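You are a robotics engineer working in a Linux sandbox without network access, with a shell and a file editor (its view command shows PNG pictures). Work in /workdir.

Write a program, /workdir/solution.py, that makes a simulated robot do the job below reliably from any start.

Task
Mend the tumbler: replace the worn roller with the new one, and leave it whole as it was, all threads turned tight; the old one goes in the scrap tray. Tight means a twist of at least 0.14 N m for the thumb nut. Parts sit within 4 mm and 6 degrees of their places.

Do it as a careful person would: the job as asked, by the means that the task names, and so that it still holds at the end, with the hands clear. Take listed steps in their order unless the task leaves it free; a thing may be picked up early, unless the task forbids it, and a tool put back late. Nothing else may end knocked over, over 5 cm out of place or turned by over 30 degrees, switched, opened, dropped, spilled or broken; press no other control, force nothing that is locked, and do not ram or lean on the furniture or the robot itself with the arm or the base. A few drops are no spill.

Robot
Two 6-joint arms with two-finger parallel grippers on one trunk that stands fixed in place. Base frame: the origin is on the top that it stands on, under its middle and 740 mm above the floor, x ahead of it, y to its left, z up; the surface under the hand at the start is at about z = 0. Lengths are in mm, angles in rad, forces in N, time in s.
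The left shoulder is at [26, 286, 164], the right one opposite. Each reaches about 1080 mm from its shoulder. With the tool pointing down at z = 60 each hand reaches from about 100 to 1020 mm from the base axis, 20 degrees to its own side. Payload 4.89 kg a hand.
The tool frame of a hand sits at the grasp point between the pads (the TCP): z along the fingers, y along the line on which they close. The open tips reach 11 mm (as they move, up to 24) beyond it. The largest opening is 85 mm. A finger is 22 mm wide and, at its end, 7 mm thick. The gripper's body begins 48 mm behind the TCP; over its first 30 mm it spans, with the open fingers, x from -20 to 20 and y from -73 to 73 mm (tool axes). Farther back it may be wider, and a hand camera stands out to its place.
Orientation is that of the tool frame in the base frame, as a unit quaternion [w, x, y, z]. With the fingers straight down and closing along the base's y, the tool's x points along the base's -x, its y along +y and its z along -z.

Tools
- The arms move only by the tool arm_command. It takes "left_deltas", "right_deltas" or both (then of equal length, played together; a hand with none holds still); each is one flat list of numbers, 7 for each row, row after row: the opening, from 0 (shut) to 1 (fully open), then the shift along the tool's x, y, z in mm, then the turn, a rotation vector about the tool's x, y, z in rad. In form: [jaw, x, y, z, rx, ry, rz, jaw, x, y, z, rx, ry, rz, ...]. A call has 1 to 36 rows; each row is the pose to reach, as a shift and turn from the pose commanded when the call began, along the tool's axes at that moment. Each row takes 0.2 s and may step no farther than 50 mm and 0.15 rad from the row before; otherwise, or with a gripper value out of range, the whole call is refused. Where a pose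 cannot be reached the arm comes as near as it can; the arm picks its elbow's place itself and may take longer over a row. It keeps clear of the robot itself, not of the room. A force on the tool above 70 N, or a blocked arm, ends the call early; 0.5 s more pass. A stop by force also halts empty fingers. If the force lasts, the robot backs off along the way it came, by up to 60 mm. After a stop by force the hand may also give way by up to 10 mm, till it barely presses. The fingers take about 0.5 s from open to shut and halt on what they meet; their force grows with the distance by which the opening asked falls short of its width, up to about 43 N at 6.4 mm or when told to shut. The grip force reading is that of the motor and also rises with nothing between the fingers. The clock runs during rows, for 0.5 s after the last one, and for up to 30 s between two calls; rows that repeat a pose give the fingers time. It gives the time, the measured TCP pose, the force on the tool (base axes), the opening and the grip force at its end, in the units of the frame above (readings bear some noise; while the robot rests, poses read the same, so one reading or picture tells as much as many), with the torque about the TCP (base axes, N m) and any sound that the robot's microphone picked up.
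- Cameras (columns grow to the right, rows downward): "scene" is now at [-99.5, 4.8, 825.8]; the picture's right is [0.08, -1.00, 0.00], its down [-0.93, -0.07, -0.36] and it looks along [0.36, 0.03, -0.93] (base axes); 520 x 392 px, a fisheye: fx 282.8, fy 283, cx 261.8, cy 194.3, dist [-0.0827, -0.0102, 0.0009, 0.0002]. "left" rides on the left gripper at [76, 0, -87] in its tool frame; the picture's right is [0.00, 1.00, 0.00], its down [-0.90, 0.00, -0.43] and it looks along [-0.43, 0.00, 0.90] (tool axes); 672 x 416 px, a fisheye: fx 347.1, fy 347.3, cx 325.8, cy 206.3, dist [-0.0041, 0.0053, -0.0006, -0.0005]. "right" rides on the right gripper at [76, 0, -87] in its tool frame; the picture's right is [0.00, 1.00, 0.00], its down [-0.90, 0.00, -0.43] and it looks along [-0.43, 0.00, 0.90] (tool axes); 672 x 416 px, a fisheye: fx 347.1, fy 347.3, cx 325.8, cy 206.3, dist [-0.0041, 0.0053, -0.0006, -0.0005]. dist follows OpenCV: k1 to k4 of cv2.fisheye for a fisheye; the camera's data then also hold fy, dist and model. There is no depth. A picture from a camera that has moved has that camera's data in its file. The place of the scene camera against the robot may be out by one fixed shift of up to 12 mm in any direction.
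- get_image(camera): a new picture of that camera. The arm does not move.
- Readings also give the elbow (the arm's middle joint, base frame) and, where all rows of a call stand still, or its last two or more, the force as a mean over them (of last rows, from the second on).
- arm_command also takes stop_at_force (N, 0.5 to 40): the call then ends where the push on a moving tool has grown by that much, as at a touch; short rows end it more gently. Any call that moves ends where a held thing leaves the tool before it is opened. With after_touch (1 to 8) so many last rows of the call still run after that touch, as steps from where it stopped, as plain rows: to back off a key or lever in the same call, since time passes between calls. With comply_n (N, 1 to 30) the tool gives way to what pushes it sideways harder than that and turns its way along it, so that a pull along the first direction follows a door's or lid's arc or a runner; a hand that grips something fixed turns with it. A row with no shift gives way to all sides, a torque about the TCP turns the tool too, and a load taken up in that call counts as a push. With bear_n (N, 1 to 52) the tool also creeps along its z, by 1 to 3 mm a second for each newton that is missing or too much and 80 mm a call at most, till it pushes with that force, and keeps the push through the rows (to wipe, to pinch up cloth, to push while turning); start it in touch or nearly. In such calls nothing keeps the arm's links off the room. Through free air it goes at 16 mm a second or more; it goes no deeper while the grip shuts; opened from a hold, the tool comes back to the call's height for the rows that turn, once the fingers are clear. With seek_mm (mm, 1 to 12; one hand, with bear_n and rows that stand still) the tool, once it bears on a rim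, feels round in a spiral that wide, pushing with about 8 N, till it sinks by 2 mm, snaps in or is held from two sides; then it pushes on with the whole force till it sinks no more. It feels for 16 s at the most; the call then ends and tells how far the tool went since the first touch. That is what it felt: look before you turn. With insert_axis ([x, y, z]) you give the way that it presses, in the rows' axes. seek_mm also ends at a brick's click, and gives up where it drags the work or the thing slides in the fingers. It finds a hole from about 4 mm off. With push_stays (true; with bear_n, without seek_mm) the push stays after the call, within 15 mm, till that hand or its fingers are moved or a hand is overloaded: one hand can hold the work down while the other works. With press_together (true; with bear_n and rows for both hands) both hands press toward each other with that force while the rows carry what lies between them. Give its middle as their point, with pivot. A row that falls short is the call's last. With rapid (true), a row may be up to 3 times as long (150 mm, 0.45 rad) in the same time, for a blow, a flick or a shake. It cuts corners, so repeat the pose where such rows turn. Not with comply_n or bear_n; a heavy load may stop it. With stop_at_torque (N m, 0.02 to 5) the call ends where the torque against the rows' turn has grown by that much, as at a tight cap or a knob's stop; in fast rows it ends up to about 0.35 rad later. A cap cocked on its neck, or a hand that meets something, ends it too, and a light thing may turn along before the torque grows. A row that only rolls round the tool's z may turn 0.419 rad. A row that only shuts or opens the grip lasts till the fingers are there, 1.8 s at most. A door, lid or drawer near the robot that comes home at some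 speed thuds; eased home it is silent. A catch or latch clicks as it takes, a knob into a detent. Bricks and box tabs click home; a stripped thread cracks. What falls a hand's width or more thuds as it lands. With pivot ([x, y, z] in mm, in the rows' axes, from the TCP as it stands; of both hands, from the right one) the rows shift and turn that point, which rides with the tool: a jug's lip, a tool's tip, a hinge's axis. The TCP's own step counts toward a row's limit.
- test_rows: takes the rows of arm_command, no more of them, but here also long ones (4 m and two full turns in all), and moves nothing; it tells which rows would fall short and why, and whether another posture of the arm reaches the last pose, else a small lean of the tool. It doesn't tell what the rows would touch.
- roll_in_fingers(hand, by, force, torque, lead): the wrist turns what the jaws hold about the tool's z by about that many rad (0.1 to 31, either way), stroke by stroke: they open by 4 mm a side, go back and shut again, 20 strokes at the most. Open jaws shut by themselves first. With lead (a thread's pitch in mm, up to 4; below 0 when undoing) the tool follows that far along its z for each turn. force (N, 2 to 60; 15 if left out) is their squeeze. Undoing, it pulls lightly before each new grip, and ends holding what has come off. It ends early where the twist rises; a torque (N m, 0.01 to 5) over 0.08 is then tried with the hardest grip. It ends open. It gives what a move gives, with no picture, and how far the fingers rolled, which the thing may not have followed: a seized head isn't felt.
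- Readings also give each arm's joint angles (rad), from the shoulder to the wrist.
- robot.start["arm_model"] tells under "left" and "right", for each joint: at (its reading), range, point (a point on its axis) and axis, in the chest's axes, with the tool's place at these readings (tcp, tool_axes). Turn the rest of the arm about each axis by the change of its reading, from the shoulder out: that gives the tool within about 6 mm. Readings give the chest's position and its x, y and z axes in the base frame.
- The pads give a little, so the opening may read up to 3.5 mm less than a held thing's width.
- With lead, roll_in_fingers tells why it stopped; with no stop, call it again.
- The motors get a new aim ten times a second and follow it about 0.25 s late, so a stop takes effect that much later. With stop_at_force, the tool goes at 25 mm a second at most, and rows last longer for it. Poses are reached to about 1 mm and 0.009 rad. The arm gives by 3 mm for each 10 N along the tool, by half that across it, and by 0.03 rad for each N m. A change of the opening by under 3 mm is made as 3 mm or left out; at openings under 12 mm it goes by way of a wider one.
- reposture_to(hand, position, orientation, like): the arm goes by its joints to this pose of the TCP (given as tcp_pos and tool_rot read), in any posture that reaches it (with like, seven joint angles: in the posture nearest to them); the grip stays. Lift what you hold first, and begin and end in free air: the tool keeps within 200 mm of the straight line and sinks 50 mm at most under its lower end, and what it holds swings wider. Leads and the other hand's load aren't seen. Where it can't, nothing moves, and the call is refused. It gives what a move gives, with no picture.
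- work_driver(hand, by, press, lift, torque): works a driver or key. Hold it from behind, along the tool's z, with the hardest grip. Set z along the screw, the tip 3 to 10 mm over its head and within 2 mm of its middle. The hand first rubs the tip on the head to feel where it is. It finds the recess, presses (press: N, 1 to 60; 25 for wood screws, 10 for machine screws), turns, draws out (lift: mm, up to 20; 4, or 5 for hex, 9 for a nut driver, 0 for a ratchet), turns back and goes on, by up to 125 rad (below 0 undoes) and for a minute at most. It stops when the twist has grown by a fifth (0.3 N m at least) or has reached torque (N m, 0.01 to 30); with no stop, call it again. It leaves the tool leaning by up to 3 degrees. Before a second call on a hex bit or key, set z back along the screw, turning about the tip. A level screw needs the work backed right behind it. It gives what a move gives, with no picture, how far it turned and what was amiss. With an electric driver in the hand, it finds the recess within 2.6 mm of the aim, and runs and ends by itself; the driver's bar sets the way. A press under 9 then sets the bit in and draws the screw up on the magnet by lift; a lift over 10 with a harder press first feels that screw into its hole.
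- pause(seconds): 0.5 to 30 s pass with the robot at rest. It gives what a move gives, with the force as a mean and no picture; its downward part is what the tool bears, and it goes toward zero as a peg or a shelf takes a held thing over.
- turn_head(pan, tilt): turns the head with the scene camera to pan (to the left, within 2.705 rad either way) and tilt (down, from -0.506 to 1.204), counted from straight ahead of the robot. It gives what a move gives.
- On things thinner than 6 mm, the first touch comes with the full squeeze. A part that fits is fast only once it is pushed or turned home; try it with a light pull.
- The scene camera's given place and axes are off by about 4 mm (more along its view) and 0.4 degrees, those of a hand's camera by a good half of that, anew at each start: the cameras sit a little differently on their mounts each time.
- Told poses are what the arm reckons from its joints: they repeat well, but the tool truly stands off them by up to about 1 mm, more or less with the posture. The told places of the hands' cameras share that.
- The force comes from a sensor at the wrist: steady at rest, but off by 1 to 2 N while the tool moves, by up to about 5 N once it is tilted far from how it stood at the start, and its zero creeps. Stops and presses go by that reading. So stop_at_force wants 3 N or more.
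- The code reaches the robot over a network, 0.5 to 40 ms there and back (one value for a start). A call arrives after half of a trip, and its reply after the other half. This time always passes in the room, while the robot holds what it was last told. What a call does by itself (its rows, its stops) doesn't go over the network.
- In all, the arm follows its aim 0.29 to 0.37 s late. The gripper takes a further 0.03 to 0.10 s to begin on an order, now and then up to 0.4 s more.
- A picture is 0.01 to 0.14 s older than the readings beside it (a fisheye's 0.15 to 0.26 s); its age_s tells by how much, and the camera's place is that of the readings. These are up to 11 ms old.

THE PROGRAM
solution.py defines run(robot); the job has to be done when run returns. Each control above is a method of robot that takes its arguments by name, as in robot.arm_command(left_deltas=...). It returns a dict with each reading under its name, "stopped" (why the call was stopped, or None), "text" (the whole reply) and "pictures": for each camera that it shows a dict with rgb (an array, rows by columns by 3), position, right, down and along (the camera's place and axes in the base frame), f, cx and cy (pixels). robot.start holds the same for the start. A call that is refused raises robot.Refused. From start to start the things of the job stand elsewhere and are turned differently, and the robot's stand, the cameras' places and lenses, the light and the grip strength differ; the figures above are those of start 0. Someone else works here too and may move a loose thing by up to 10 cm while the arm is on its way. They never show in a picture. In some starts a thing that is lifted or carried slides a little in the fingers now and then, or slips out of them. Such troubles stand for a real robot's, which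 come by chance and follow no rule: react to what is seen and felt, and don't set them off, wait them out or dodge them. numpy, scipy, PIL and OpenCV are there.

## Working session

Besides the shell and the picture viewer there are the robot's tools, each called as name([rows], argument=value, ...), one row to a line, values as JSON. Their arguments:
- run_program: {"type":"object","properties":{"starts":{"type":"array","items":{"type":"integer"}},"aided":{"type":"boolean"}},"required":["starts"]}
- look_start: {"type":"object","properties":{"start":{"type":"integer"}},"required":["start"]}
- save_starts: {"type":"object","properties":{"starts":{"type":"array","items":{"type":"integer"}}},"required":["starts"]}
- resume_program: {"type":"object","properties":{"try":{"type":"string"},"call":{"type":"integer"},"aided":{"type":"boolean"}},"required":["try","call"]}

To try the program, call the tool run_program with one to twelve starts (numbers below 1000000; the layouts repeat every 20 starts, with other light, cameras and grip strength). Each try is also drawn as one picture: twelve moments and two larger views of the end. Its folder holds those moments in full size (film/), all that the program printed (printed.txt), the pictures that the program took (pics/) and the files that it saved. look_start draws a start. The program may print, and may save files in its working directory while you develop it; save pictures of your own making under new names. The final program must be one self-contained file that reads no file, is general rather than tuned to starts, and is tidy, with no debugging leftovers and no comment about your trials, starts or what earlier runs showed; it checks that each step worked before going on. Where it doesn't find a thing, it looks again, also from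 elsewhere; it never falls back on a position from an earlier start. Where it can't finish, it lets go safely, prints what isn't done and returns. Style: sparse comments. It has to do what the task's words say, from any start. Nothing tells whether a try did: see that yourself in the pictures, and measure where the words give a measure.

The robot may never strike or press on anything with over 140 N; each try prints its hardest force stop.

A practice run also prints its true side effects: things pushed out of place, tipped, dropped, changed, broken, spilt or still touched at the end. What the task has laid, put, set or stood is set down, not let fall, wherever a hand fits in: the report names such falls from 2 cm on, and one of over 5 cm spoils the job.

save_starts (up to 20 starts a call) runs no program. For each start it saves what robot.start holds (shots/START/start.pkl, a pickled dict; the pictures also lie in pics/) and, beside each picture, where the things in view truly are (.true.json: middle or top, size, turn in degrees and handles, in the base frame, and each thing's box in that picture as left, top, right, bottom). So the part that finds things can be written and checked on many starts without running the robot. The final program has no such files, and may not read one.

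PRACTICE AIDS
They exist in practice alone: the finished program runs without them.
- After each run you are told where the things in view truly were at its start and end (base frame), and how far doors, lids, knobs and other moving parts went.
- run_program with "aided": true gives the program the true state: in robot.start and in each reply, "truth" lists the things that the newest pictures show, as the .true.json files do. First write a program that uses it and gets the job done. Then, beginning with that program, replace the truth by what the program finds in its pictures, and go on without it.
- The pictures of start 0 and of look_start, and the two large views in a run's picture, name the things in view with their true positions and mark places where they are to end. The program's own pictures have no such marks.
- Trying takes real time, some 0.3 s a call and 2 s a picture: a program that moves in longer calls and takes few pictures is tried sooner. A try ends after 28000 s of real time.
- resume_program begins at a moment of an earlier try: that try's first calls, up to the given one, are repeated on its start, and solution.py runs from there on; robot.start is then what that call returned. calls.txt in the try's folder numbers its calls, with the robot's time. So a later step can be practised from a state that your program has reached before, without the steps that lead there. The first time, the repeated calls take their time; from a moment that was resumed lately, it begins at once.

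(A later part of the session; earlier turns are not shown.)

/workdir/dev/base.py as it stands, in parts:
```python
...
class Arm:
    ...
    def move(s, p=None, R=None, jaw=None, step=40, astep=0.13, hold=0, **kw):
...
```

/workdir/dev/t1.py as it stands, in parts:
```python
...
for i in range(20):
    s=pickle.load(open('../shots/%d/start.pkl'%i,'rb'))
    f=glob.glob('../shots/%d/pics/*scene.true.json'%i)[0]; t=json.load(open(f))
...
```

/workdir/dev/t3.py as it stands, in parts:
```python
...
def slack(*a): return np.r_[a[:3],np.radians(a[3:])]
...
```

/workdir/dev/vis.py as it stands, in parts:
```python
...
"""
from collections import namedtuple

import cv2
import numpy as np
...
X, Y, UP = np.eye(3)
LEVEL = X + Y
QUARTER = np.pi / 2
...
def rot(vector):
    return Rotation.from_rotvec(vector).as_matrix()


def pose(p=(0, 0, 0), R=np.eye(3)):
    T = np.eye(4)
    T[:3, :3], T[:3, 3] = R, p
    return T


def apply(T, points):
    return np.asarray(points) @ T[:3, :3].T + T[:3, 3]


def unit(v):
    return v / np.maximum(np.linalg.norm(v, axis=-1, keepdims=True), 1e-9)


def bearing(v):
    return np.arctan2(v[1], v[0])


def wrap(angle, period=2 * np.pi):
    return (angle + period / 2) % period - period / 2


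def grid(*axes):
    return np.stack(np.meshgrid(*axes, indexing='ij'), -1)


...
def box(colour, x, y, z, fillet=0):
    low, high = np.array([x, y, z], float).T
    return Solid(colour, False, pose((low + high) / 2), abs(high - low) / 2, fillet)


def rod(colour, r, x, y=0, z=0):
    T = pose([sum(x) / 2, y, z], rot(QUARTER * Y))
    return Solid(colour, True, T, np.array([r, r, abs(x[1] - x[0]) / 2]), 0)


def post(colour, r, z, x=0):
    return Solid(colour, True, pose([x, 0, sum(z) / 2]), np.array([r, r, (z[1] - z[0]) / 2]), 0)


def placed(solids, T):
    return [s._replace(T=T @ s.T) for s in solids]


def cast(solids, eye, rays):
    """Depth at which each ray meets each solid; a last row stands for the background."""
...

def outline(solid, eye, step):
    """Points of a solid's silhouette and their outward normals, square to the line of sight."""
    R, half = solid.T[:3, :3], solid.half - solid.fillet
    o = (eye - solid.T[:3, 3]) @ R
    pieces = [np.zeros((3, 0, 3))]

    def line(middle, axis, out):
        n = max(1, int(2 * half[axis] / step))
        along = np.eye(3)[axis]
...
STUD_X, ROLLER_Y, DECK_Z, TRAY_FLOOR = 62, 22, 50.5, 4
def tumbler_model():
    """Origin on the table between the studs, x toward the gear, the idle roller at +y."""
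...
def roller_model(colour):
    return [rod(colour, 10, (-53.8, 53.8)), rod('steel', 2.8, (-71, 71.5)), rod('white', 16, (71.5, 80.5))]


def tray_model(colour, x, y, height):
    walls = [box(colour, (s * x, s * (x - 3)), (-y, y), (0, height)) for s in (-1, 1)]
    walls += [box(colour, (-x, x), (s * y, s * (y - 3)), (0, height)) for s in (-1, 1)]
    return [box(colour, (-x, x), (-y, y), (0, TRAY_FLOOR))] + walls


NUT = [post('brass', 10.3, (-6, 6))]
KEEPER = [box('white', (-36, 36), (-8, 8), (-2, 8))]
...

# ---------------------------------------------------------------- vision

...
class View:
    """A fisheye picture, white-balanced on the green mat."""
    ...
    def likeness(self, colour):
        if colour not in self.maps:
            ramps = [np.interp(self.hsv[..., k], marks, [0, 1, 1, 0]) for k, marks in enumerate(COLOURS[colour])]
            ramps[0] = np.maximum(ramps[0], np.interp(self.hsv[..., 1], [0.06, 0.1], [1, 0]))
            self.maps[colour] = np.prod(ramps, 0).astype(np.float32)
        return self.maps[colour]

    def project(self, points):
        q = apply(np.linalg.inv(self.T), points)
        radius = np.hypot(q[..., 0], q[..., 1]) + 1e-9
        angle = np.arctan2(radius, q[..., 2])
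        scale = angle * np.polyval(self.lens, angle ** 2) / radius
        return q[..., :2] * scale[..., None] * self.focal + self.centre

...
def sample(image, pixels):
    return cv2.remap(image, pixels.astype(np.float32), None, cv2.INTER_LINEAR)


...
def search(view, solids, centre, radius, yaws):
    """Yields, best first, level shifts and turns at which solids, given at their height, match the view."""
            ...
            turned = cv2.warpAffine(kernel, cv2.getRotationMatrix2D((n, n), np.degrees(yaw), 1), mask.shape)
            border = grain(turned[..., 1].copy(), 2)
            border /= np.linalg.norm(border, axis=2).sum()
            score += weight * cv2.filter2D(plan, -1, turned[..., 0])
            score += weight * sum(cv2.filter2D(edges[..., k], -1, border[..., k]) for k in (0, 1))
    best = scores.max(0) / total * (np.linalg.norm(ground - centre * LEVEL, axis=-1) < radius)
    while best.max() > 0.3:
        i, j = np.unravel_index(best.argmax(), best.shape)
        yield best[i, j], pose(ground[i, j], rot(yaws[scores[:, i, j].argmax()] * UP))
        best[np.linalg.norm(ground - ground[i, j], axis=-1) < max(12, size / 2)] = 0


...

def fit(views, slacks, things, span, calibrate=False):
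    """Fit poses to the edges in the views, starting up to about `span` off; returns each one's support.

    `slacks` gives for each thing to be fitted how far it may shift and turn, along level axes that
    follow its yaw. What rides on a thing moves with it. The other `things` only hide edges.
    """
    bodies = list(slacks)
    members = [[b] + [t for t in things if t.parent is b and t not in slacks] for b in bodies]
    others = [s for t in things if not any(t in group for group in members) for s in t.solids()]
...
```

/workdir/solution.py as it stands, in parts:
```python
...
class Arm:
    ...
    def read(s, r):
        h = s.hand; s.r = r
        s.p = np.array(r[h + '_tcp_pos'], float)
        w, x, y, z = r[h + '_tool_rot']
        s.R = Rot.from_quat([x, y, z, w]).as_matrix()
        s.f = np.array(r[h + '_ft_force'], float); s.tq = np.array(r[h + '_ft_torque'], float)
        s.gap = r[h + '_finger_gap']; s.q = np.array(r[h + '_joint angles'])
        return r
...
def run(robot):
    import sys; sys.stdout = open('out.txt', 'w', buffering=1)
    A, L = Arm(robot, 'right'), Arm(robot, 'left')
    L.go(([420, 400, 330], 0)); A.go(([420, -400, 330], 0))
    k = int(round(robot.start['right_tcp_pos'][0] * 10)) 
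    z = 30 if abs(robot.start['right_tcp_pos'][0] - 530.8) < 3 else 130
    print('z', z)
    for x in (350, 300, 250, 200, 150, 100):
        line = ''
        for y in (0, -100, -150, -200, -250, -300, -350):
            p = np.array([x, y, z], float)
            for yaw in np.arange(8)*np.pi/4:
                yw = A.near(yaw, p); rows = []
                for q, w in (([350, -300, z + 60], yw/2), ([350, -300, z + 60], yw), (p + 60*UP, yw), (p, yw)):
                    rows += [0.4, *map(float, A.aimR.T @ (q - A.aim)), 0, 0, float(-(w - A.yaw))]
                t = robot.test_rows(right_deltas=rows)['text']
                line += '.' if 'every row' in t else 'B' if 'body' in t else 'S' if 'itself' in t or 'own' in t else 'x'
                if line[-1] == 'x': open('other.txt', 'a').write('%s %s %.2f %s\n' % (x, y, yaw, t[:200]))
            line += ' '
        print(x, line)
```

View /tmp/m.png

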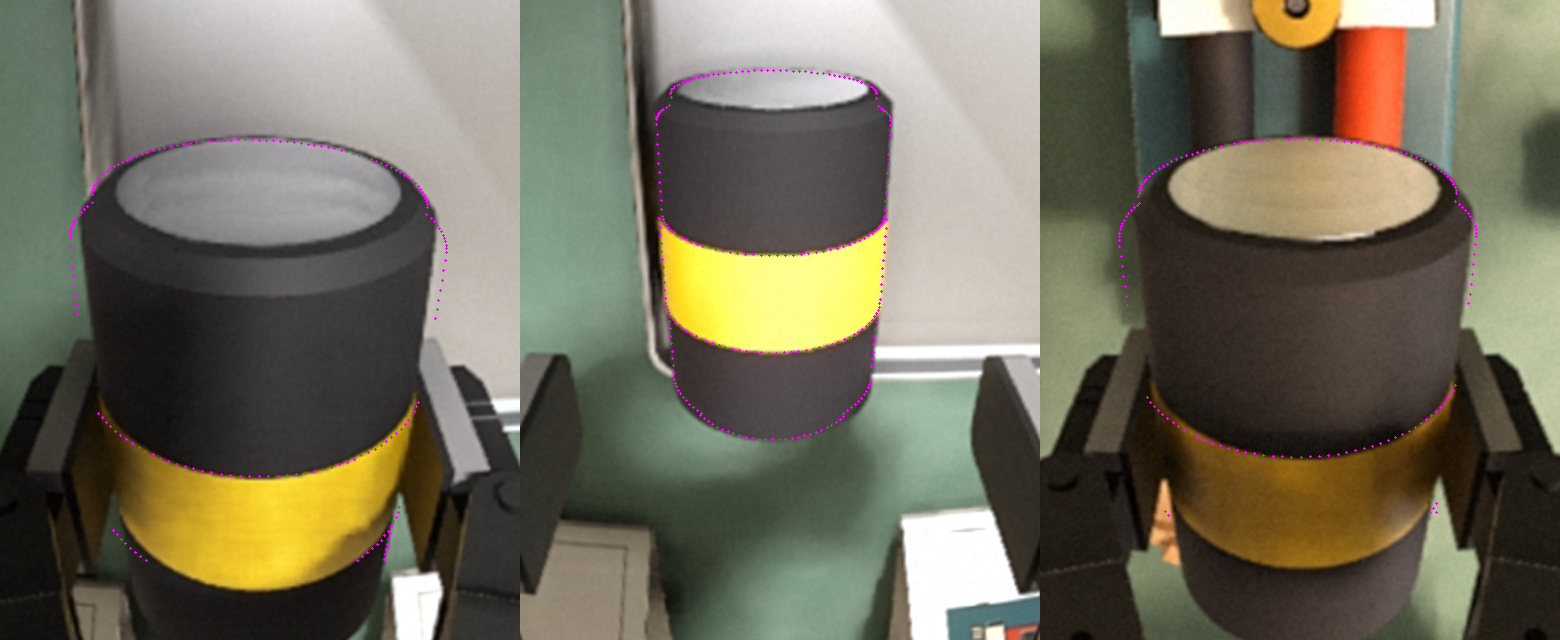

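```bash
cd /workdir/dev; python - <<'E'
import pickle,numpy as np
for i in (0,5,11,19):
    s=pickle.load(open('../shots/%d/start.pkl'%i,'rb')); m=s['arm_model']['right']
    print(s['chest position'], {k:(v if k!='joints' else v[0]) for k,v in m.items() if k in('joints',)} or str(m)[:200], s['left_tcp_pos'], s['right_tcp_pos'], s['left_tool_rot'])
print(np.min([pickle.load(open('../shots/%d/start.pkl'%i,'rb'))[h+'_tcp_pos'][2] for i in range(20) for h in('left','right')]))
s=open('vis.py').read()
a=s.index("NUT = [post"); b=s.index("# ---------------------------------------------------------------- vision")
s=s[:a]+'''def keeper_model():
    tabs = [box('white', (x - 3, x + 3), (-6, 6), (-8, -2)) for x in (-ROLLER_Y, ROLLER_Y)]
    return [box('white', (-36, 36), (-8, 8), (-2, 8))] + tabs


def barrel_model():
    shell = [rod('black', 27.8, x) for x in ((-37.5, -12.2), (12.2, 37.5))]
    return shell + [rod('yellow', 28.4, (-12.2, 12.2)), rod('black', 24, (-42, 42))]


def tip_reach(gap):
    """How far the finger tips stand beyond the TCP."""
    return np.sqrt(57.5 ** 2 - (gap / 2 - 5.5) ** 2) - 33


def gripper_model(gap):
    tip, pad = tip_reach(gap), gap / 2
    solids = [box('hand', (-21, 21), (-74, 74), (-80, -47)), box('hand', (55, 100), (-25, 25), (-110, -72))]
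    for s in (-1, 1):
        solids += [box('hand', (-12, 12), (s * pad, s * (pad + 8.5)), (tip - 40, tip + 0.5)),
                   box('hand', (-9, 9), (s * (pad + 5), s * (pad + 15)), (tip - 40, tip - 12)),
                   box('hand', (-19, 19), (s * (pad - 3), s * (pad + 26)), (tip - 75, tip - 36)),
                   box('hand', (-19, 19), (s * pad, s * min(pad + 45, 74)), (tip - 75, tip - 56))]
    return solids


# turn: after how much a thing looks the same again; rests: height of its middle and tilt as it may lie;
# sure: the support of a clear sighting; width, opening, depth: the jaws' gap on it and around it, and how far
# beyond the TCP its middle is held; entry: how far above its seat it first meets the tumbler.
Kind = namedtuple('Kind', 'model turn rests sure width opening depth entry', defaults=[0] * 4)
UPRIGHT, ON_SIDE, ON_END, UPSIDE_DOWN = np.eye(3), rot(QUARTER * X), rot(QUARTER * Y), rot(np.pi * X)
TUMBLER = Kind(tumbler_model(), 2 * np.pi, [(0, UPRIGHT)], 0.48)
PARTS_TRAY = Kind(tray_model('steel', 100, 85, 14), np.pi, [(0, UPRIGHT)], 0.4)
SCRAP_TRAY = Kind(tray_model('red', 100, 42.5, 28), np.pi, [(0, UPRIGHT)], 0.4)
BARREL = Kind(barrel_model(), np.pi, [(28, UPRIGHT), (42, ON_END)], 0.5, 52, 72, 10, 8)
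NUT = Kind([post('brass', 10.45, (-6, 6))._replace(fillet=1)], np.pi, [(6, UPRIGHT), (10.5, ON_SIDE)],
           0.64, 21.5, 32, 19.5, 5)
KEEPER = Kind(keeper_model(), np.pi, [(8, UPRIGHT), (8, ON_SIDE), (8, ON_SIDE.T), (8, UPSIDE_DOWN)],
              0.7, 16, 28, 24, 21)
NEW_ROLLER = Kind(roller_model('orange'), 2 * np.pi, [(14, UPRIGHT)], 0.55, 20, 34, 14.5, 15)
WORN_ROLLER = NEW_ROLLER._replace(model=roller_model('tan'), sure=0.45)


class Thing:
    """A model at a pose, which is kept relative to whatever carries it."""

    def __init__(self, name, kind, seat=None, spot=None):
        self.name, self.kind, self.seat, self.spot = name, kind, seat, spot
        self.parent = self.local = None

    @property
    def known(self):
        return self.local is not None and (not isinstance(self.parent, Thing) or self.parent.known)

    @property
    def T(self):
        return self.local if self.parent is None else self.parent.T @ self.local

    @T.setter
    def T(self, T):
        self.local = T if self.parent is None else np.linalg.inv(self.parent.T) @ T

    @property
    def p(self):
        return self.T[:3, 3].copy()

    @property
    def yaw(self):
        return bearing(self.T[:3, 0])

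    def attach(self, parent):
        T = self.T
        self.parent = parent
        self.T = T

    def solids(self):
        return placed(self.kind.model, self.T)


'''+s[b:]
s=s.replace('''def outline(solid''','''def hull(solids):
    marks = np.linspace(-1, 1, 5)
    cube = grid(marks, marks, marks).reshape(-1, 3)
    cube = cube[abs(cube).max(1) == 1]
    drum = cube * np.c_[np.outer(1 / np.maximum(np.hypot(*cube.T[:2]), 1), [1, 1]), np.ones(len(cube))]
    return np.concatenate([apply(s.T, (drum if s.round else cube) * s.half) for s in solids])


def clearance(solids, points):
    """About how near a set of points comes to the solids; below 0 where it reaches into one."""
    least = np.full(points.shape[:-2], np.inf)
    for s in solids:
        q = abs(apply(np.linalg.inv(s.T), points))
        if s.round:
            q[..., 0] = q[..., 1] = np.hypot(q[..., 0], q[..., 1])
        least = np.minimum(least, (q - s.half).max(-1).min(-1))
    return least


def outline(solid''')
s=s.replace("yield best[i, j], pose(","yield pose(")
s=s.replace('''def fit(views''','''def slack(x, y, z, roll, pitch, yaw):
    return np.r_[x, y, z, np.radians([roll, pitch, yaw])]


def fit(views''')
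s=s.replace("from collections import namedtuple\n","from collections import namedtuple\nfrom itertools import islice\n")
open('vis.py','w').write(s)
E
cat > job.py <<'E'


# ---------------------------------------------------------------- arms

class Setback(Exception):
    """A step went wrong, but may be tried again."""


class GiveUp(Exception):
    pass


RISE, ROLL = np.eye(5)[2:4]


def stance(p, yaw, pitch=0.0):
    """A hand pose with the fingers down; at yaw 0 the camera is on the robot's side."""
    return np.array([*p, yaw, pitch], float)


def tool_pose(hand):
    return pose(hand[:3], rot(hand[3] * UP) @ rot((np.pi + hand[4]) * Y))


class Arm:
    NEAREST = 252

    def __init__(self, robot, name):
        self.robot, self.name, self.side = robot, name, 1 if name == 'left' else -1
        self.base = np.array([60, 420 * self.side, 0])
        self.home = stance([420, 400 * self.side, 330], 0)
        self.mount, self.load = np.eye(4), None
        self.read(robot.start)
        self.jaw, self.aim = min(self.gap, 85), self.measured()

    def read(self, reply):
        w, x, y, z = reply[self.name + '_tool_rot']
        self.T = pose(reply[self.name + '_tcp_pos'], Rotation.from_quat([x, y, z, w]).as_matrix())
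        self.gap = reply[self.name + '_finger_gap']
        return reply

    def heading(self, p):
        """The yaw at which the wrist is in the middle of its range."""
        d = p[:2] - self.base[:2]
        return bearing(d) + self.side * np.arcsin(min(1, 134 / np.hypot(*d)))

    def stance(self, p, yaw, pitch=0.0):
        middle = self.heading(p)
        return stance(p, middle + wrap(yaw - middle), pitch)

    def measured(self):
        return self.stance(self.T[:3, 3], bearing(self.T[:3, 1]) - QUARTER, np.arcsin(self.T[2, 0]))

    def path(self, targets, step, turn=0.13):
        points = [self.aim]
        for target in targets:
            way = target - points[-1]
            n = int(max(np.linalg.norm(way[:3]) / step, np.linalg.norm(way[3:]) / turn)) + 1
            points += list(points[-1] + np.outer(np.arange(1, n + 1) / n, way))
        return points[1:]

    def rows(self, points, jaws):
        numbers = []
        for point, jaw in zip(points, jaws):
            step = np.linalg.inv(self.T) @ tool_pose(point)
            numbers += [jaw / 85, *step[:3, 3], *Rotation.from_matrix(step[:3, :3]).as_rotvec()]
        return {self.name + '_deltas': [float(v) for v in numbers]}

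    def play(self, points, jaws=None, **options):
        """Go through the points; returns whether a force or torque ended the move."""
        jaws = jaws or [self.jaw] * len(points)
        for k in range(0, len(points), 36):
            rows = self.rows(points[k:k + 36], jaws[k:k + 36])
            reply = self.read(self.robot.arm_command(**rows, **options))
            self.aim, self.jaw = points[k:k + 36][-1], jaws[k:k + 36][-1]
            short = 'out of reach' in reply['text']
            if reply['stopped'] or short or 'bear_n' in options:
                self.aim = self.measured()
            if self.load and ('left the tool' in str(reply['stopped']) or self.gap < self.load.kind.width - 6):
                self.load.attach(None)
                self.load = None
                raise Setback('it slipped out of the fingers')
            if short:
                raise Setback('the arm fell short')
            if reply['stopped']:
                return True
        return False

    def go(self, *targets, step=30, turn=0.13, **options):
        return self.play(self.path(targets, step, turn) + [targets[-1]] * 2, **options)

    def feel(self, target, step=5, force=5):
        return self.go(target, step=step, stop_at_force=force)

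    def grip(self, jaw):
        self.read(self.robot.arm_command(**{self.name + '_deltas': [jaw / 85] + [0.0] * 6}))
        self.jaw = jaw

    def route(self, start, target, height):
        """Up, across and down, keeping off the shoulder."""
        a, b = (hand + max(0, height - hand[2]) * RISE for hand in (start, target))
        way = (b - a)[:2]
        middle = a + (b - a) * np.clip((self.base[:2] - a[:2]) @ way / (way @ way + 1e-9), 0, 1)
        out = middle[:2] - self.base[:2]
        if np.linalg.norm(out) > self.NEAREST or min(np.linalg.norm(middle - a), np.linalg.norm(middle - b)) < 20:
            return [a, b, target]
        middle[:2] = self.base[:2] + unit(out) * (self.NEAREST + 10)
        return [a, middle, b, target]

    def reaches(self, targets):
        points = self.path(targets, 400, 1.5)
        return 'every row is in reach' in self.robot.test_rows(**self.rows(points, [self.jaw] * len(points)))['text']

    def hang(self):
        """How far the fingers or their load reach below the TCP."""
        return max(25, self.T[2, 3] - hull(self.load.solids())[:, 2].min()) if self.load else 25

    def look(self):
        picture = self.read(self.robot.get_image(camera=self.name))['pictures'][self.name]
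        return View(picture, self.mount, placed(gripper_model(self.gap), self.T))

    def stroke(self, start, turn, back=True, **options):
        """Grip a nut, turn it along its 1 mm thread and, with `back`, let go and swing back."""
        n = int(abs(turn) / 0.39) + 1
        end = start + turn * ROLL + turn / (2 * np.pi) * RISE
        points, jaws = [start, start, *np.linspace(start, end, n + 1)[1:], end], [self.jaw] + [0] * (n + 2)
        if back:
            points, jaws = points + list(np.linspace(end, end - turn * ROLL, n + 1)), jaws + [30] * (n + 1)
        return self.play(points, jaws, **options)


# ---------------------------------------------------------------- the job

TWIST = 0.22
THREAD = 6.9


class Job:
    def __init__(self, robot):
        self.robot, self.left, self.right = robot, Arm(robot, 'left'), Arm(robot, 'right')
        self.tumbler = Thing('tumbler', TUMBLER)
        self.tray, self.scrap = Thing('parts tray', PARTS_TRAY), Thing('scrap tray', SCRAP_TRAY)
        self.barrel = Thing('barrel', BARREL, pose([0, 0, 100.5]), (48, -50))
        self.nuts = [Thing('thumb nut', NUT, pose([x, 0, 97]), spot)
                     for x, spot in ((STUD_X, (45, 52)), (-STUD_X, (78, 18)))]
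        self.keepers = [Thing('keeper', KEEPER, pose([x, 0, 83], rot(QUARTER * UP)), spot)
                        for x, spot in ((STUD_X, (-45, 52)), (-STUD_X, (-45, 14)))]
        self.worn = Thing('worn roller', WORN_ROLLER, pose([0, -ROLLER_Y, 70]), (0, 0))
        self.new = Thing('new roller', NEW_ROLLER, self.worn.seat, (0, 0))
        self.fixtures = [self.tumbler, self.tray, self.scrap]
        self.parts = [self.barrel, *self.nuts, *self.keepers, self.worn, self.new]
        for part in self.parts[:-1]:
            part.parent, part.local = self.tumbler, part.seat
        self.failed = []

    @property
    def things(self):
        return [t for t in self.fixtures + self.parts if t.known]

    def standing(self, *but):
        """The solids of all that no hand holds."""
        return [s for t in self.things if t not in but and not isinstance(t.parent, Arm) for s in t.solids()]

    # Moving about

    def height(self, arm):
        solids = self.standing()
        return max(103, hull(solids)[:, 2].max() if solids else 0) + arm.hang() + 14

    def travel(self, arm, target):
        other = self.left if arm is self.right else self.right
        if target is not arm.home:
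            self.park(other)
        if arm.go(*arm.route(arm.aim, target, self.height(arm)), step=35 if arm.load else 48, turn=0.3, rapid=True):
            raise Setback('the hand met something on its way')

    def park(self, arm):
        if np.linalg.norm(arm.aim - arm.home) > 1:
            self.travel(arm, arm.home)

    def reaches(self, arm, *targets):
        self.park(self.left if arm is self.right else self.right)
        stops = [arm.aim, *targets]
        return arm.reaches([hand for a, b in zip(stops, targets) for hand in arm.route(a, b, self.height(arm))])

    # Finding things

    def floors(self, p):
        """The heights of what a thing may lie on at this place."""
        for fixture, heights in ((self.tumbler, [DECK_Z, 80]), (self.tray, [TRAY_FLOOR]), (self.scrap, [TRAY_FLOOR])):
            if fixture.known and clearance(fixture.solids()[:1], (p * LEVEL + 3 * UP)[None]) < 0:
                return heights
        return [0]

    def candidates(self, view, thing, centre, radius):
        model = thing.kind.model + [s for t in self.parts if t.parent is thing for s in placed(t.kind.model, t.local)]
        yaws, eye = np.arange(0, thing.kind.turn, np.pi / 30), view.T[:3, 3]
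        if thing in self.fixtures:
            return list(islice(search(view, model, centre, radius, yaws), 2))
        hiding, found = self.standing(thing) + view.blockers, []
        ring = np.array([rot(a * UP) @ X for a in np.arange(0, 6.2, 0.26)])[None] * [[[45]], [[60]]]
        for level in (2, DECK_Z, 80):
            if level > 2 and np.linalg.norm((self.tumbler.p - centre) * LEVEL) > radius + 100:
                continue
            area = (centre, radius) if level == 2 else (self.tumbler.p, 105)
            for rest, tilt in thing.kind.rests:
                lying, count = pose((level + rest) * UP, tilt), 0
                for T in islice(search(view, placed(model, lying), *area, yaws), 12):
                    T = T @ lying
                    p, floors = T[:3, 3], self.floors(T[:3, 3])
                    hidden = cast(hiding, eye, unit(p - eye)[None]).min() < np.linalg.norm(p - eye) - rest - 8
                    twin = any(np.linalg.norm(t.p - p) < 12 for t in self.things if t is not thing and t.kind is thing.kind)
                    on_mat = sample(view.likeness('mat'), view.project(p * LEVEL + ring)).mean() > 0.2
                    if min(abs(level - f) for f in floors) < 3 and (floors[0] or on_mat) and not hidden and not twin:
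                        found.append(T)
                        count += 1
                        if count == 2:
                            break
        return found

    def measure(self, view, thing, T):
        """Fit a loose thing, starting from a guess; returns its support and pose."""
        thing.T = T
        if thing in self.fixtures:
            thing.T = pose(T[:3, 3] * LEVEL, rot(thing.yaw * UP))
            return fit([view], {thing: slack(8, 8, 0.5, 0.03, 0.03, 5)}, self.things, 8)[0], thing.T
        support, = fit([view], {thing: slack(5, 5, 3, 6, 6, 8)}, self.things, 5)
        if thing not in (self.new, self.worn):
            eye, T = view.T[:3, 3], thing.T
            for rest, tilt in thing.kind.rests:
                lean, drop = T[:3, :3] @ tilt.T @ UP, T[2, 3] - rest - self.floors(thing.p)[0]
                if lean[2] > 0.985 and abs(drop) < 4:
                    ray = thing.p - eye
                    thing.T = pose(thing.p - ray * drop / ray[2], rot(np.cross(lean, UP)) @ T[:3, :3])
                    support, = fit([view], {thing: slack(2, 2, 0.1, 0.1, 0.1, 3)}, self.things, 2)
                    break
        return support, thing.T

    def sight(self, view, thing, centre=None, radius=130):
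        """Measure a thing where it was last seen or else wherever it has got to; returns whether it is seen."""
        if thing.parent is self.tumbler:
            return self.sight(view, self.tumbler, centre, radius) and self.measure_seated(view, thing)
        before = thing.local
        tries = [self.measure(view, thing, before)] if thing.known else []
        if not tries or tries[0][0] < thing.kind.sure:
            thing.local = before
            guesses = self.candidates(view, thing, thing.p if centre is None else centre, radius)
            if thing.kind.turn > np.pi:
                guesses += [T @ pose(R=rot(np.pi * UP)) for T in guesses]
            tries += [(support - 0.03, T) for support, T in (self.measure(view, thing, T) for T in guesses)]
        support, T = max(tries, key=lambda t: t[0], default=(0, None))
        if support < 0.66 * thing.kind.sure:
            thing.local = before
            return False
        if thing.kind.turn == np.pi and T[:3, 0] @ (X if before is None else before[:3, 0]) < 0:
            T = T @ pose(R=rot(np.pi * UP))
        thing.T = T
        return True

    def measure_seated(self, view, part):
        before = part.local
        give = {'barrel': slack(5, 0.5, 1, 0.2, 0.5, 0.5), 'thumb nut': slack(0.3, 0.3, 4, 1, 1, 1),
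                'keeper': slack(0.4, 0.4, 2, 0.5, 1, 3)}.get(part.name, slack(2, 0.3, 1, 0.1, 0.5, 0.3))
        if fit([view], {part: give}, self.things, 4)[0] > 0.55 * part.kind.sure:
            return True
        part.local = before
        return False

    def find(self, arm, thing):
        """Look for a thing from where the hand is, then from higher up and from all over the table."""
        if thing.known and self.sight(arm.look(), thing):
            return
        if thing.parent is self.tumbler and self.sight(arm.look(), self.tumbler):
            thing.attach(None)
        last = thing.p * LEVEL if thing.known else 250 * X
        spots = sorted(grid([170, 330], [-200, 0, 200], [0]).reshape(-1, 3), key=lambda p: np.linalg.norm(p - last))
        views = [(last, 200, turn) for turn in (0, 2, -2)] + [(p, 250, turn) for turn in (0, 2) for p in spots]
        for spot, height, turn in views:
            looker = arm if arm.load or spot[1] * arm.side > -120 or not self.calibrated else self.other(arm)
            hand = stance(spot + height * UP, looker.heading(spot) + turn)
            if self.reaches(looker, hand):
                self.travel(looker, hand)
                if self.sight(looker.look(), thing, spot, 230):
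                    return
        raise GiveUp(f'the {thing.name} is nowhere to be seen')

    def other(self, arm):
        return self.left if arm is self.right else self.right

    def survey(self):
        self.calibrated = False
        for arm in (self.left, self.right):
            arm.go(arm.aim + max(0, 330 - arm.aim[2]) * RISE, arm.home, step=45)
        self.robot.turn_head(pan=0, tilt=1.2)
        view = View(self.robot.get_image(camera='scene')['pictures']['scene'])
        for thing in self.fixtures + [self.new]:
            thing.local = next(iter(self.candidates(view, thing, 260 * X, 380)), None)
        for arm in (self.left, self.right):
            self.calibrate(arm)
        self.calibrated = True

    def calibrate(self, arm):
        """Find how the hand's camera really sits, from views of the tumbler with the wrist turned."""
        for _ in range(3):
            spot = self.tumbler.p * LEVEL if self.tumbler.known else 250 * X
            self.travel(arm, stance(spot + 240 * UP, arm.heading(spot) - 2))
            views = [arm.look()]
            if not self.sight(views[0], self.tumbler, spot):
                self.find(arm, self.tumbler)
                continue
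            if arm is self.left:
                turned = [self.tumbler.T @ pose(R=rot(a * UP)) for a in (0, np.pi)]
                self.tumbler.T = max((self.measure(views[0], self.tumbler, T) for T in turned), key=lambda t: t[0])[1]
            spot = self.tumbler.p * LEVEL
            for yaw in arm.heading(spot) + np.array([-2, 0, 2]):
                self.travel(arm, stance(spot + 168 * UP + 15 * rot(yaw * UP) @ X, yaw))
                views.append(arm.look())
            self.tumbler.T = pose(spot, rot(self.tumbler.yaw * UP))
            fit(views, {self.tumbler: slack(10, 10, 0.1, 0.03, 0.03, 5)}, self.things, 9, calibrate=True)
            gives = {self.tumbler: slack(2, 2, 0.1, 0.03, 0.03, 1), self.barrel: slack(5, 0.5, 1, 0.3, 0.3, 0.5),
                     self.worn: slack(2, 0.3, 0.3, 0.05, 0.05, 0.2),
                     **{keeper: slack(0.5, 0.5, 0.3, 0.1, 0.1, 2) for keeper in self.keepers}}
            if fit(views, gives, self.things, 3, calibrate=True)[0] > 0.42:
                arm.mount = views[0].mount
                return
        raise GiveUp(f'the views of the {arm.name} camera do not agree')

    # Taking things

    def sweep(self, arm, p):
        """Half of the widest turn that the wrist can make over a stud."""
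        for half in (2.88, 2.2, 1.5, 0.8):
            ends = [stance(p, arm.heading(p) + s * half) for s in (-1, 1)]
            if arm.reaches(arm.route(arm.aim, ends[0], self.height(arm)) + ends[1:]):
                return half
        raise Setback('the wrist cannot turn over the stud')

    def grasp(self, arm, part, shift, turn):
        return arm.stance(apply(part.T, shift * X) + part.kind.depth * UP, part.yaw + turn)

    def choose(self, part):
        """The arm and grasp that best clear all else and reach both the part and its seat."""
        roller = part in (self.new, self.worn)
        turns = np.arange(0, 2 * np.pi, np.pi / 6 if part.kind is NUT else np.pi)
        hand, solids = hull(gripper_model(part.kind.opening)), self.standing(part)
        for arm in (self.left, self.right)[::1 if roller else -1]:
            options = []
            for shift in (3, -12, 18) if roller else (0,):
                for turn in turns:
                    grasp = self.grasp(arm, part, shift, turn)
                    room = clearance(solids, apply(tool_pose(grasp + 5 * RISE), hand))
                    tried = sum(np.linalg.norm((grasp - old) * [1, 1, 0, 20, 0]) < 8 for old in self.failed)
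                    cost = max(0, 3 - room) + 0.3 * abs(wrap(grasp[3])) + 0.1 * abs(shift) + 10 * tried
                    options.append((cost, shift, turn))
            for _, shift, turn in sorted(options):
                stops = [self.grasp(arm, part, shift, turn)]
                if part.kind is not NUT and part.parent is not self.tumbler and part is not self.worn:
                    seat = self.tumbler.T @ part.seat
                    stops.append(arm.stance(seat[:3, 3] + part.kind.depth * UP, bearing(seat[:3, 0]) + turn))
                if all(abs(s[3] - arm.heading(s)) < 2.95 for s in stops) and self.reaches(arm, *stops):
                    return arm, shift, turn
        raise GiveUp(f'no hand reaches the {part.name}')

    def take(self, part):
        if not part.known:
            self.find(self.left, part)
        for _ in range(5):
            arm, shift, turn = self.choose(part)
            planned = self.grasp(arm, part, shift, turn)
            self.open(arm, part.kind.opening)
            self.travel(arm, planned + max(45, 90 - planned[2]) * RISE)
            self.find(arm, part)
            grasp = self.grasp(arm, part, shift, turn)
            if np.linalg.norm((grasp - planned) * [1, 1, 1, 40, 0]) < 12 and np.allclose(arm.aim[:2], planned[:2]):
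                break
        else:
            raise Setback('it does not keep still')
        screwed = part.kind is NUT and part.parent is self.tumbler
        if screwed:
            half = self.sweep(arm, grasp[:3])
            grasp[3] = arm.heading(grasp) - half
        arm.go(grasp + (arm.aim[2] - grasp[2]) * RISE, turn=0.3, rapid=True)
        self.close_on(arm, part, grasp, shift)
        if screwed:
            self.unscrew(arm, part, 2 * half)
        self.hold(arm, part)
        if arm.feel(arm.aim + (part.kind.entry + 5) * RISE, step=3, force=12):
            raise Setback('it is caught')
        return arm

    def open(self, arm, jaw):
        if abs(arm.jaw - jaw) > 1:
            arm.grip(jaw)

    def close_on(self, arm, part, grasp, shift=0):
        """Lower the open fingers around a part, make sure that it is still there, and shut them."""
        self.failed.append(grasp)
        if arm.feel(grasp + 4 * RISE):
            raise Setback('the fingers met something')
        if arm.feel(grasp, step=1.5, force=4):
            arm.go(arm.aim + RISE)
        seen = part.p
        if part.parent is None:
            if not self.sight(arm.look(), part) or np.linalg.norm(part.p - seen) > 4:
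                self.failed.pop()
                raise Setback('it has moved')
            arm.go(arm.aim + np.r_[(apply(part.T, shift * X) - arm.aim[:3]) * LEVEL, 0, 0])
        arm.grip(0)
        if abs(arm.gap - part.kind.width) > 4:
            raise Setback('the fingers did not close on it')
        self.failed.pop()

    def hold(self, arm, part):
        """Note how the part lies in the shut fingers."""
        if part.kind is NUT:
            part.T = pose(part.p, rot((arm.aim[3] - part.yaw) * UP) @ part.T[:3, :3])
        part.attach(arm)
        arm.load = part
        x = unit(part.local[:3, 0] * [1, 0, 1])
        y = Y * np.sign(part.local[1, 1])
        part.local = pose(part.local[:3, 3] * [1, 0, 1], np.c_[x, y, np.cross(x, y)])

    def unscrew(self, arm, nut, turn):
        for stroke in range(1, int(14 * 2 * np.pi / turn)):
            start, turns = arm.aim, stroke * turn / (2 * np.pi)
            nearly = nut.local[2, 3] + turn / (2 * np.pi) > 97 + THREAD - 0.8
            if arm.stroke(start, turn, back=not nearly):
                raise Setback('the nut does not turn')
            nut.local = pose(min(turn / (2 * np.pi), 97 + THREAD - nut.local[2, 3]) * UP) @ nut.local
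            if nearly:
                end = arm.aim
                if abs(arm.gap - NUT.width) > 4:
                    raise Setback('the nut is not between the fingers')
                if not arm.feel(end + 3 * RISE, step=0.8, force=4):
                    nut.T = pose(arm.T[:3, 3] - NUT.depth * UP)
                    return
                arm.go(end)
                arm.grip(30)
                arm.go(end - turn * ROLL, turn=0.3, rapid=True)
        raise Setback('the nut does not come off')

    # Putting things

    def hand_for(self, arm, part, goal):
        """The hand pose that brings the held part to a pose."""
        T = goal @ np.linalg.inv(part.local)
        yaw, pitch = bearing(T[:3, 1]) - QUARTER, np.arcsin(T[2, 0])
        hand = stance(np.zeros(3), yaw, pitch if abs(pitch) > 0.045 else 0)
        return arm.stance(goal[:3, 3] - apply(tool_pose(hand), part.local[:3, 3]), *hand[3:])

    def check_hold(self, view, part):
        """Follow a part that has slid in the fingers."""
        if part is not self.barrel and part is not self.worn:
            before = part.local
            if fit([view], {part: slack(1, 0.2, 3, 0.3, 4, 0.4)}, self.things, 6)[0] < 0.55 * part.kind.sure:
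                part.local = before

    def release(self, arm, part, parent):
        part.attach(parent)
        arm.load = None
        arm.grip(part.kind.opening)
        arm.go(arm.aim + max(45, 90 - arm.aim[2]) * RISE, step=15)

    def free_spot(self, arm, part, tray):
        """A pose in a tray, near the part's own spot, with room for the fingers."""
        yaw = tray.yaw + np.pi * round(wrap(part.yaw - arm.aim[3]) / np.pi)
        if abs(wrap(tray.yaw - arm.heading(tray.p))) > 2.2:
            yaw += np.pi
        lying = pose(R=rot(yaw * UP))
        lying[2, 3] = TRAY_FLOOR - hull(part.kind.model)[:, 2].min()
        hand = tool_pose(self.hand_for(arm, part, lying))
        points = hull(placed(part.kind.model, lying) + placed(gripper_model(part.kind.opening)[2:], hand))
        x, y, _ = tray.kind.model[0].half - 15
        offsets = grid(np.arange(-x, x, 5), np.arange(-y, y, 4), [0]).reshape(-1, 3)
        spots = apply(tray.T, offsets) * LEVEL
        room = clearance(self.standing(tray) + tray.solids()[1:], spots[:, None] + points[::3])
        cost = np.linalg.norm(offsets[:, :2] - part.spot, axis=1) + 25 * np.maximum(0, 2 - room)
        cost += 25 * np.maximum(0, arm.NEAREST - np.linalg.norm(spots - arm.base, axis=1))
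        for hand in self.failed:
            cost += 100 * (np.linalg.norm(spots[:, :2] - hand[:2], axis=1) < 30)
        return pose(spots[cost.argmin()]) @ lying

    def lay(self, arm, part, tray):
        for _ in range(5):
            if not tray.known:
                self.find(arm, tray)
            planned = self.hand_for(arm, part, self.free_spot(arm, part, tray))
            self.travel(arm, planned + (self.height(arm) - planned[2]) * RISE)
            self.find(arm, tray)
            hand = self.hand_for(arm, part, self.free_spot(arm, part, tray))
            if np.linalg.norm(hand[:2] - arm.aim[:2]) > 25:
                continue
            self.travel(arm, hand + 50 * RISE)
            if not arm.feel(hand + 10 * RISE):
                arm.feel(hand - 6 * RISE, step=1.2, force=3.5)
                self.release(arm, part, None)
                return
            self.failed.append(hand)
        raise Setback('there is no room for it')

    def seat(self, arm, part):
        lift = THREAD if part.kind is NUT else 0

        def hand():
            goal = self.tumbler.T @ pose(lift * UP) @ part.seat
            if part.kind is NUT:
                goal = pose(goal[:3, 3], rot(arm.heading(goal[:3, 3]) * UP))
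            return self.hand_for(arm, part, goal)

        for _ in range(4):
            planned = hand()
            self.travel(arm, planned + (self.height(arm) - planned[2]) * RISE)
            view = arm.look()
            if not self.sight(view, self.tumbler):
                self.find(arm, self.tumbler)
                continue
            self.check_hold(view, part)
            goal = hand()
            if np.linalg.norm(goal[:2] - planned[:2]) > 8:
                continue
            arm.go(goal + (arm.aim[2] - goal[2]) * RISE)
            if arm.feel(goal + (part.kind.entry + 4) * RISE):
                continue
            arm.feel(goal - 4 * RISE, step=1.2, force=4)
            if arm.aim[2] > goal[2] + 1.2:
                arm.play([arm.aim] * 3, bear_n=8, seek_mm=3)
            if arm.aim[2] < goal[2] + 1.2:
                self.release(arm, part, self.tumbler)
                part.local = pose(lift * UP) @ part.seat
                return
            arm.feel(goal + (part.kind.entry + 5) * RISE, step=3, force=15)
        raise Setback('it does not go home')

    def seated(self, arm, part, lift=0):
        if not self.sight(arm.look(), part):
            return False
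        off = np.linalg.inv(part.seat) @ part.local
        askew = np.arccos(min(1, abs(off[2, 2] if part.kind is NUT else off[0, 0])))
        return np.linalg.norm(off[:3, 3] - lift * UP) < 2.5 and askew < 0.07

    def tighten(self, nut):
        arm = self.right
        self.open(arm, NUT.opening)
        self.travel(arm, arm.stance(nut.p + 65 * UP, arm.heading(nut.p)))
        self.find(arm, self.tumbler)
        grasp = stance(apply(self.tumbler.T, nut.seat[:3, 3] * LEVEL) + (nut.p[2] + NUT.depth) * UP, 0)
        half = self.sweep(arm, grasp[:3])
        grasp[3] = arm.heading(grasp) + half
        arm.go(grasp + (arm.aim[2] - grasp[2]) * RISE, turn=0.3, rapid=True)
        self.close_on(arm, nut, grasp)
        free = min(nut.local[2, 3] - 97, THREAD) - 1.2
        for _ in range(int(free * np.pi / half)):
            if arm.stroke(arm.aim, -2 * half, stop_at_torque=0.2):
                break
        arm.grip(NUT.opening)
        arm.go(arm.stance(arm.aim[:3], arm.heading(arm.aim)), turn=0.3, rapid=True)
        for _ in range(2):
            reply = arm.read(self.robot.roll_in_fingers(hand=arm.name, by=20, force=40, torque=TWIST, lead=1.0))
            arm.aim, arm.jaw = arm.measured(), min(arm.gap, 85)
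            tight = 'rose to the torque' in reply['text']
            if tight:
                break
        arm.go(arm.aim + 45 * RISE, step=15)
        nut.local = nut.seat
        if not (self.seated(arm, nut) and tight):
            raise Setback('it is not down and tight')

    # The steps

    def remove(self, part):
        arm, tray = self.take(part), self.scrap if part is self.worn else self.tray
        self.lay(arm, part, tray)
        self.find(arm, part)
        if clearance(tray.solids()[:1], (part.p * LEVEL + 3 * UP)[None]) > 0 and part is self.worn:
            raise Setback('it is not in the scrap tray')

    def install(self, part):
        arm = self.take(part)
        self.seat(arm, part)
        if not self.seated(arm, part, THREAD if part.kind is NUT else 0):
            raise Setback('it does not sit right')
        if part.kind is NUT:
            self.tighten(part)

    def let_go(self):
        """Empty the hands and draw them up."""
        for arm in (self.left, self.right):
            part = arm.load
            if part and arm.feel(arm.aim + max(0, self.height(arm) - arm.aim[2]) * RISE, force=15):
                self.release(arm, part, self.tumbler)
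            elif part:
                self.lay(arm, part, self.scrap if part is self.worn else self.tray)
            elif arm.aim[2] < self.height(arm):
                self.open(arm, min(85, max(arm.jaw, arm.gap + 10)))
                arm.go(arm.aim + (self.height(arm) - arm.aim[2]) * RISE, step=15)

    def persist(self, step, part):
        self.failed, trouble = [], None
        for _ in range(8):
            try:
                if trouble:
                    self.let_go()
                return step(part)
            except Setback as setback:
                trouble = setback
                print(f'{part.name}: {trouble}; trying again')
        raise GiveUp(f'{part.name}: {trouble}')

    def mend(self):
        steps = [(self.remove, part) for part in (self.barrel, *self.nuts, *self.keepers, self.worn)]
        steps += [(self.install, part) for part in (self.new, *self.keepers, *self.nuts, self.barrel)]
        try:
            self.survey()
            while steps:
                self.persist(*steps[0])
                steps.pop(0)
            print('The tumbler is mended.')
        except (GiveUp, Setback, self.robot.Refused) as trouble:
            print(f'Stopped: {trouble}. Not done:', ', '.join(f'{step.__name__} {part.name}' for step, part in steps))
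            self.let_go()
        for arm in (self.left, self.right):
            self.park(arm)


def run(robot):
    Job(robot).mend()
E
cat > dbg.py <<'E'


# ======== development hooks
import sys, pickle, time, traceback
np.set_printoptions(suppress=True, linewidth=250, precision=1)
LOG, CUR, STATE = [], {}, {}
def _hook(cls, name, before=None, after=None):
    f = getattr(cls, name)
    def g(self, *a, **k):
        if before: before(self, *a, **k)
        r = f(self, *a, **k)
        if after: after(r, self, *a, **k)
        return r
    g.__name__ = name
    setattr(cls, name, g)
_TN = {'tumbler': 'rock tumbler base', 'barrel': 'tumbler barrel', 'keeper': 'bearing keeper', 'parts tray': 'steel parts tray'}
def _err(t):
    c = [x for x in CUR.get('truth') or [] if x['name'] == _TN.get(t.name, t.name) and 'centre' in x]
    if not c or not t.known: return ''
    p = apply(t.T, [5, 0, 51] if t.name == 'tumbler' else [5, 0, 0] if 'roller' in t.name else [0, 0, 0])
    x = min(c, key=lambda x: np.linalg.norm(x['centre'] - p))
    dy = np.degrees(wrap(t.yaw - np.radians(x['yaw'] + 90 * (t.name in ('keeper', 'parts tray'))), t.kind.turn))
    return 'err %s %.0f tilt %s' % (p - x['centre'], 0 if t.kind is NUT else dy, x.get('tilt'))
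def _read(r, self, reply):
    CUR['t'] = reply['t']
    lines = [l[:150] for l in reply['text'].split('\n') if l and not l.startswith(('left_', 'right_', 'chest', 'head', 't:', 'stopped', 'truth', 'Picture', 'picture')) and 'joints allow' not in l]
    CUR['reply'] = reply
    if reply.get('stopped') or (lines and not reply.get('pictures')):
        print('   %.0f %s %s f %s gap %.1f | %s %s' % (reply['t'], self.name[0], self.T[:3, 3], np.array(reply[self.name + '_ft_force']), self.gap, (reply['stopped'] or '')[:75].replace('stopped in ', '').replace('the force on the tool changed', 'F'), lines or ''))
_hook(Arm, 'read', after=_read)
def _look(view, self):
    r = CUR['reply']; CUR['truth'] = r.get('truth'); job = STATE['job']
    LOG.append(dict(r['pictures'][self.name], hand=self.name, p=self.T[:3, 3], R=self.T[:3, :3], gap=self.gap, truth=r.get('truth'), mount=self.mount, tag=CUR.get('tag'), t=r['t'],
                    world=[(t.local, getattr(t.parent, 'name', None)) for t in job.fixtures + job.parts]))
_hook(Arm, 'look', after=_look)
_fit = fit
def fit(views, slacks, *a, **k):
    r = _fit(views, slacks, *a, **k); CUR.setdefault('q', []).append(round(float(r[0]), 2)); return r
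def _q():
    q = CUR.pop('q', []); return q if len(q) < 9 else q[:4] + ['..', len(q), max(q)]
def _sight(r, self, view, thing, *a, **k):
    print('  %.0f #%d sight %s %s q %s %s %s' % (CUR['t'], len(LOG) - 1, thing.name, r, _q(), (thing.local[:3, 3] if thing.known else ''), _err(thing)))
_hook(Job, 'sight', after=_sight)
_hook(Job, 'check_hold', after=lambda r, s, v, t: print('  hold', t.name, _q(), t.local[:3, 3], 'pitch %.1f' % np.degrees(np.arcsin(t.local[2, 0])), _err(t)))
_hook(Job, 'hold', after=lambda r, s, a, t: print('  took', t.name, a.name, 'yaw %.2f' % a.aim[3], t.local[:3, 3], 'gap', a.gap))
_hook(Job, 'calibrate', after=lambda r, s, a: print('calibrated', a.name, _q(), a.mount[:3, 3], _err(s.tumbler)))
_hook(Job, 'persist', before=lambda s, step, part: (CUR.update(tag=step.__name__ + ' ' + part.name), print('%.0f == %s' % (CUR['t'], CUR['tag']))))
_hook(Job, 'release', before=lambda s, a, t, parent: print('  release', t.name, 'at', (np.linalg.inv(parent.T) @ t.T)[:3, 3] if parent else t.p))
def _play(self, points, jaws=None, **o):
    if o.get('stop_at_force') == 4 and self.load: CUR['goal'] = points[-1] + 4 * RISE
def _played(r, self, points, jaws=None, **o):
    if 'goal' in CUR and self.load and (o.get('stop_at_force') == 4 or 'seek_mm' in o): print('  touch', 'seek' if 'seek_mm' in o else '', (self.measured() - CUR['goal']) * [1, 1, 1, 57, 57])
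_hook(Arm, 'play', before=_play, after=_played)
def run(robot):
    out = sys.stdout; sys.stdout = open('out.txt', 'w', buffering=1)
    try:
        CUR['t'] = 0; STATE['job'] = job = Job(robot); job.mend()
    except Exception:
        traceback.print_exc(file=sys.stdout); print('CRASH', file=out)
    finally:
        pickle.dump(LOG, open('log.pkl', 'wb'))
        sys.stdout = out
        print(*[l[:110] for l in open('out.txt').read().split('\n') if 'trying again' in l or l.startswith(('Stopped', 'The tumbler'))][:10], sep='\n')
E
cat > mk.sh <<'E'
cd /workdir/dev; if [ "$1" = final ]; then cat vis.py job.py > ../solution.py; else cat vis.py job.py dbg.py > ../solution.py; fi; python -m pyflakes ../solution.py 2>/dev/null; python -c "import sys; sys.path.insert(0,'..'); import solution" && wc -l ../solution.py
E
sh mk.sh
```

```text
[-0.2, -0.2, 164.2] {'at': [-0.10001, -0.07732, 0.0, 1.6455, 1.56957, 1.57027, -0.09983], 'range': [[-2.96706, 2.96706], [-1.65806, 1.95477], [0.0, 0.0], [0.03491, 2.86234], [-1.15192, 4.76475], [-2.96706, 2.96706], [-3. [597.5, 144.6, 305.2] [530.8, -332.1, 346.9] [-0.001, -0.002, 1.0, -0.001]
[0.2, 0.1, 164.0] {'at': [-0.12636, -0.10804, 0.0, 1.67534, 1.56678, 1.57097, -0.12706], 'range': [[-2.96706, 2.96706], [-1.65806, 1.95477], [0.0, 0.0], [0.03491, 2.86234], [-1.15192, 4.76475], [-2.96706, 2.96706], [-3 [532.5, 177.5, 280.0] [519.5, -343.1, 345.7] [0.0, 0.0, 1.0, 0.0]
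[0.1, 0.1, 164.0] {'at': [0.06318, -0.00908, 0.0, 1.61024, 1.60378, 1.57202, 0.06336], 'range': [[-2.96706, 2.96706], [-1.65806, 1.95477], [0.0, 0.0], [0.03491, 2.86234], [-1.15192, 4.76475], [-2.96706, 2.96706], [-3.0 [538.9, 155.5, 311.9] [539.3, -255.8, 335.2] [0.0, 0.0, 1.0, 0.0]
[0.0, -0.0, 164.0] {'at': [0.02915, -0.13474, 0.0, 1.76889, 1.63415, 1.57062, 0.02932], 'range': [[-2.96706, 2.96706], [-1.65806, 1.95477], [0.0, 0.0], [0.03491, 2.86234], [-1.15192, 4.76475], [-2.96706, 2.96706], [-3.0 [507.3, 239.7, 364.4] [490.0, -273.3, 318.2] [0.0, 0.0, 1.0, 0.0]
263.3
1117 ../solution.py
```

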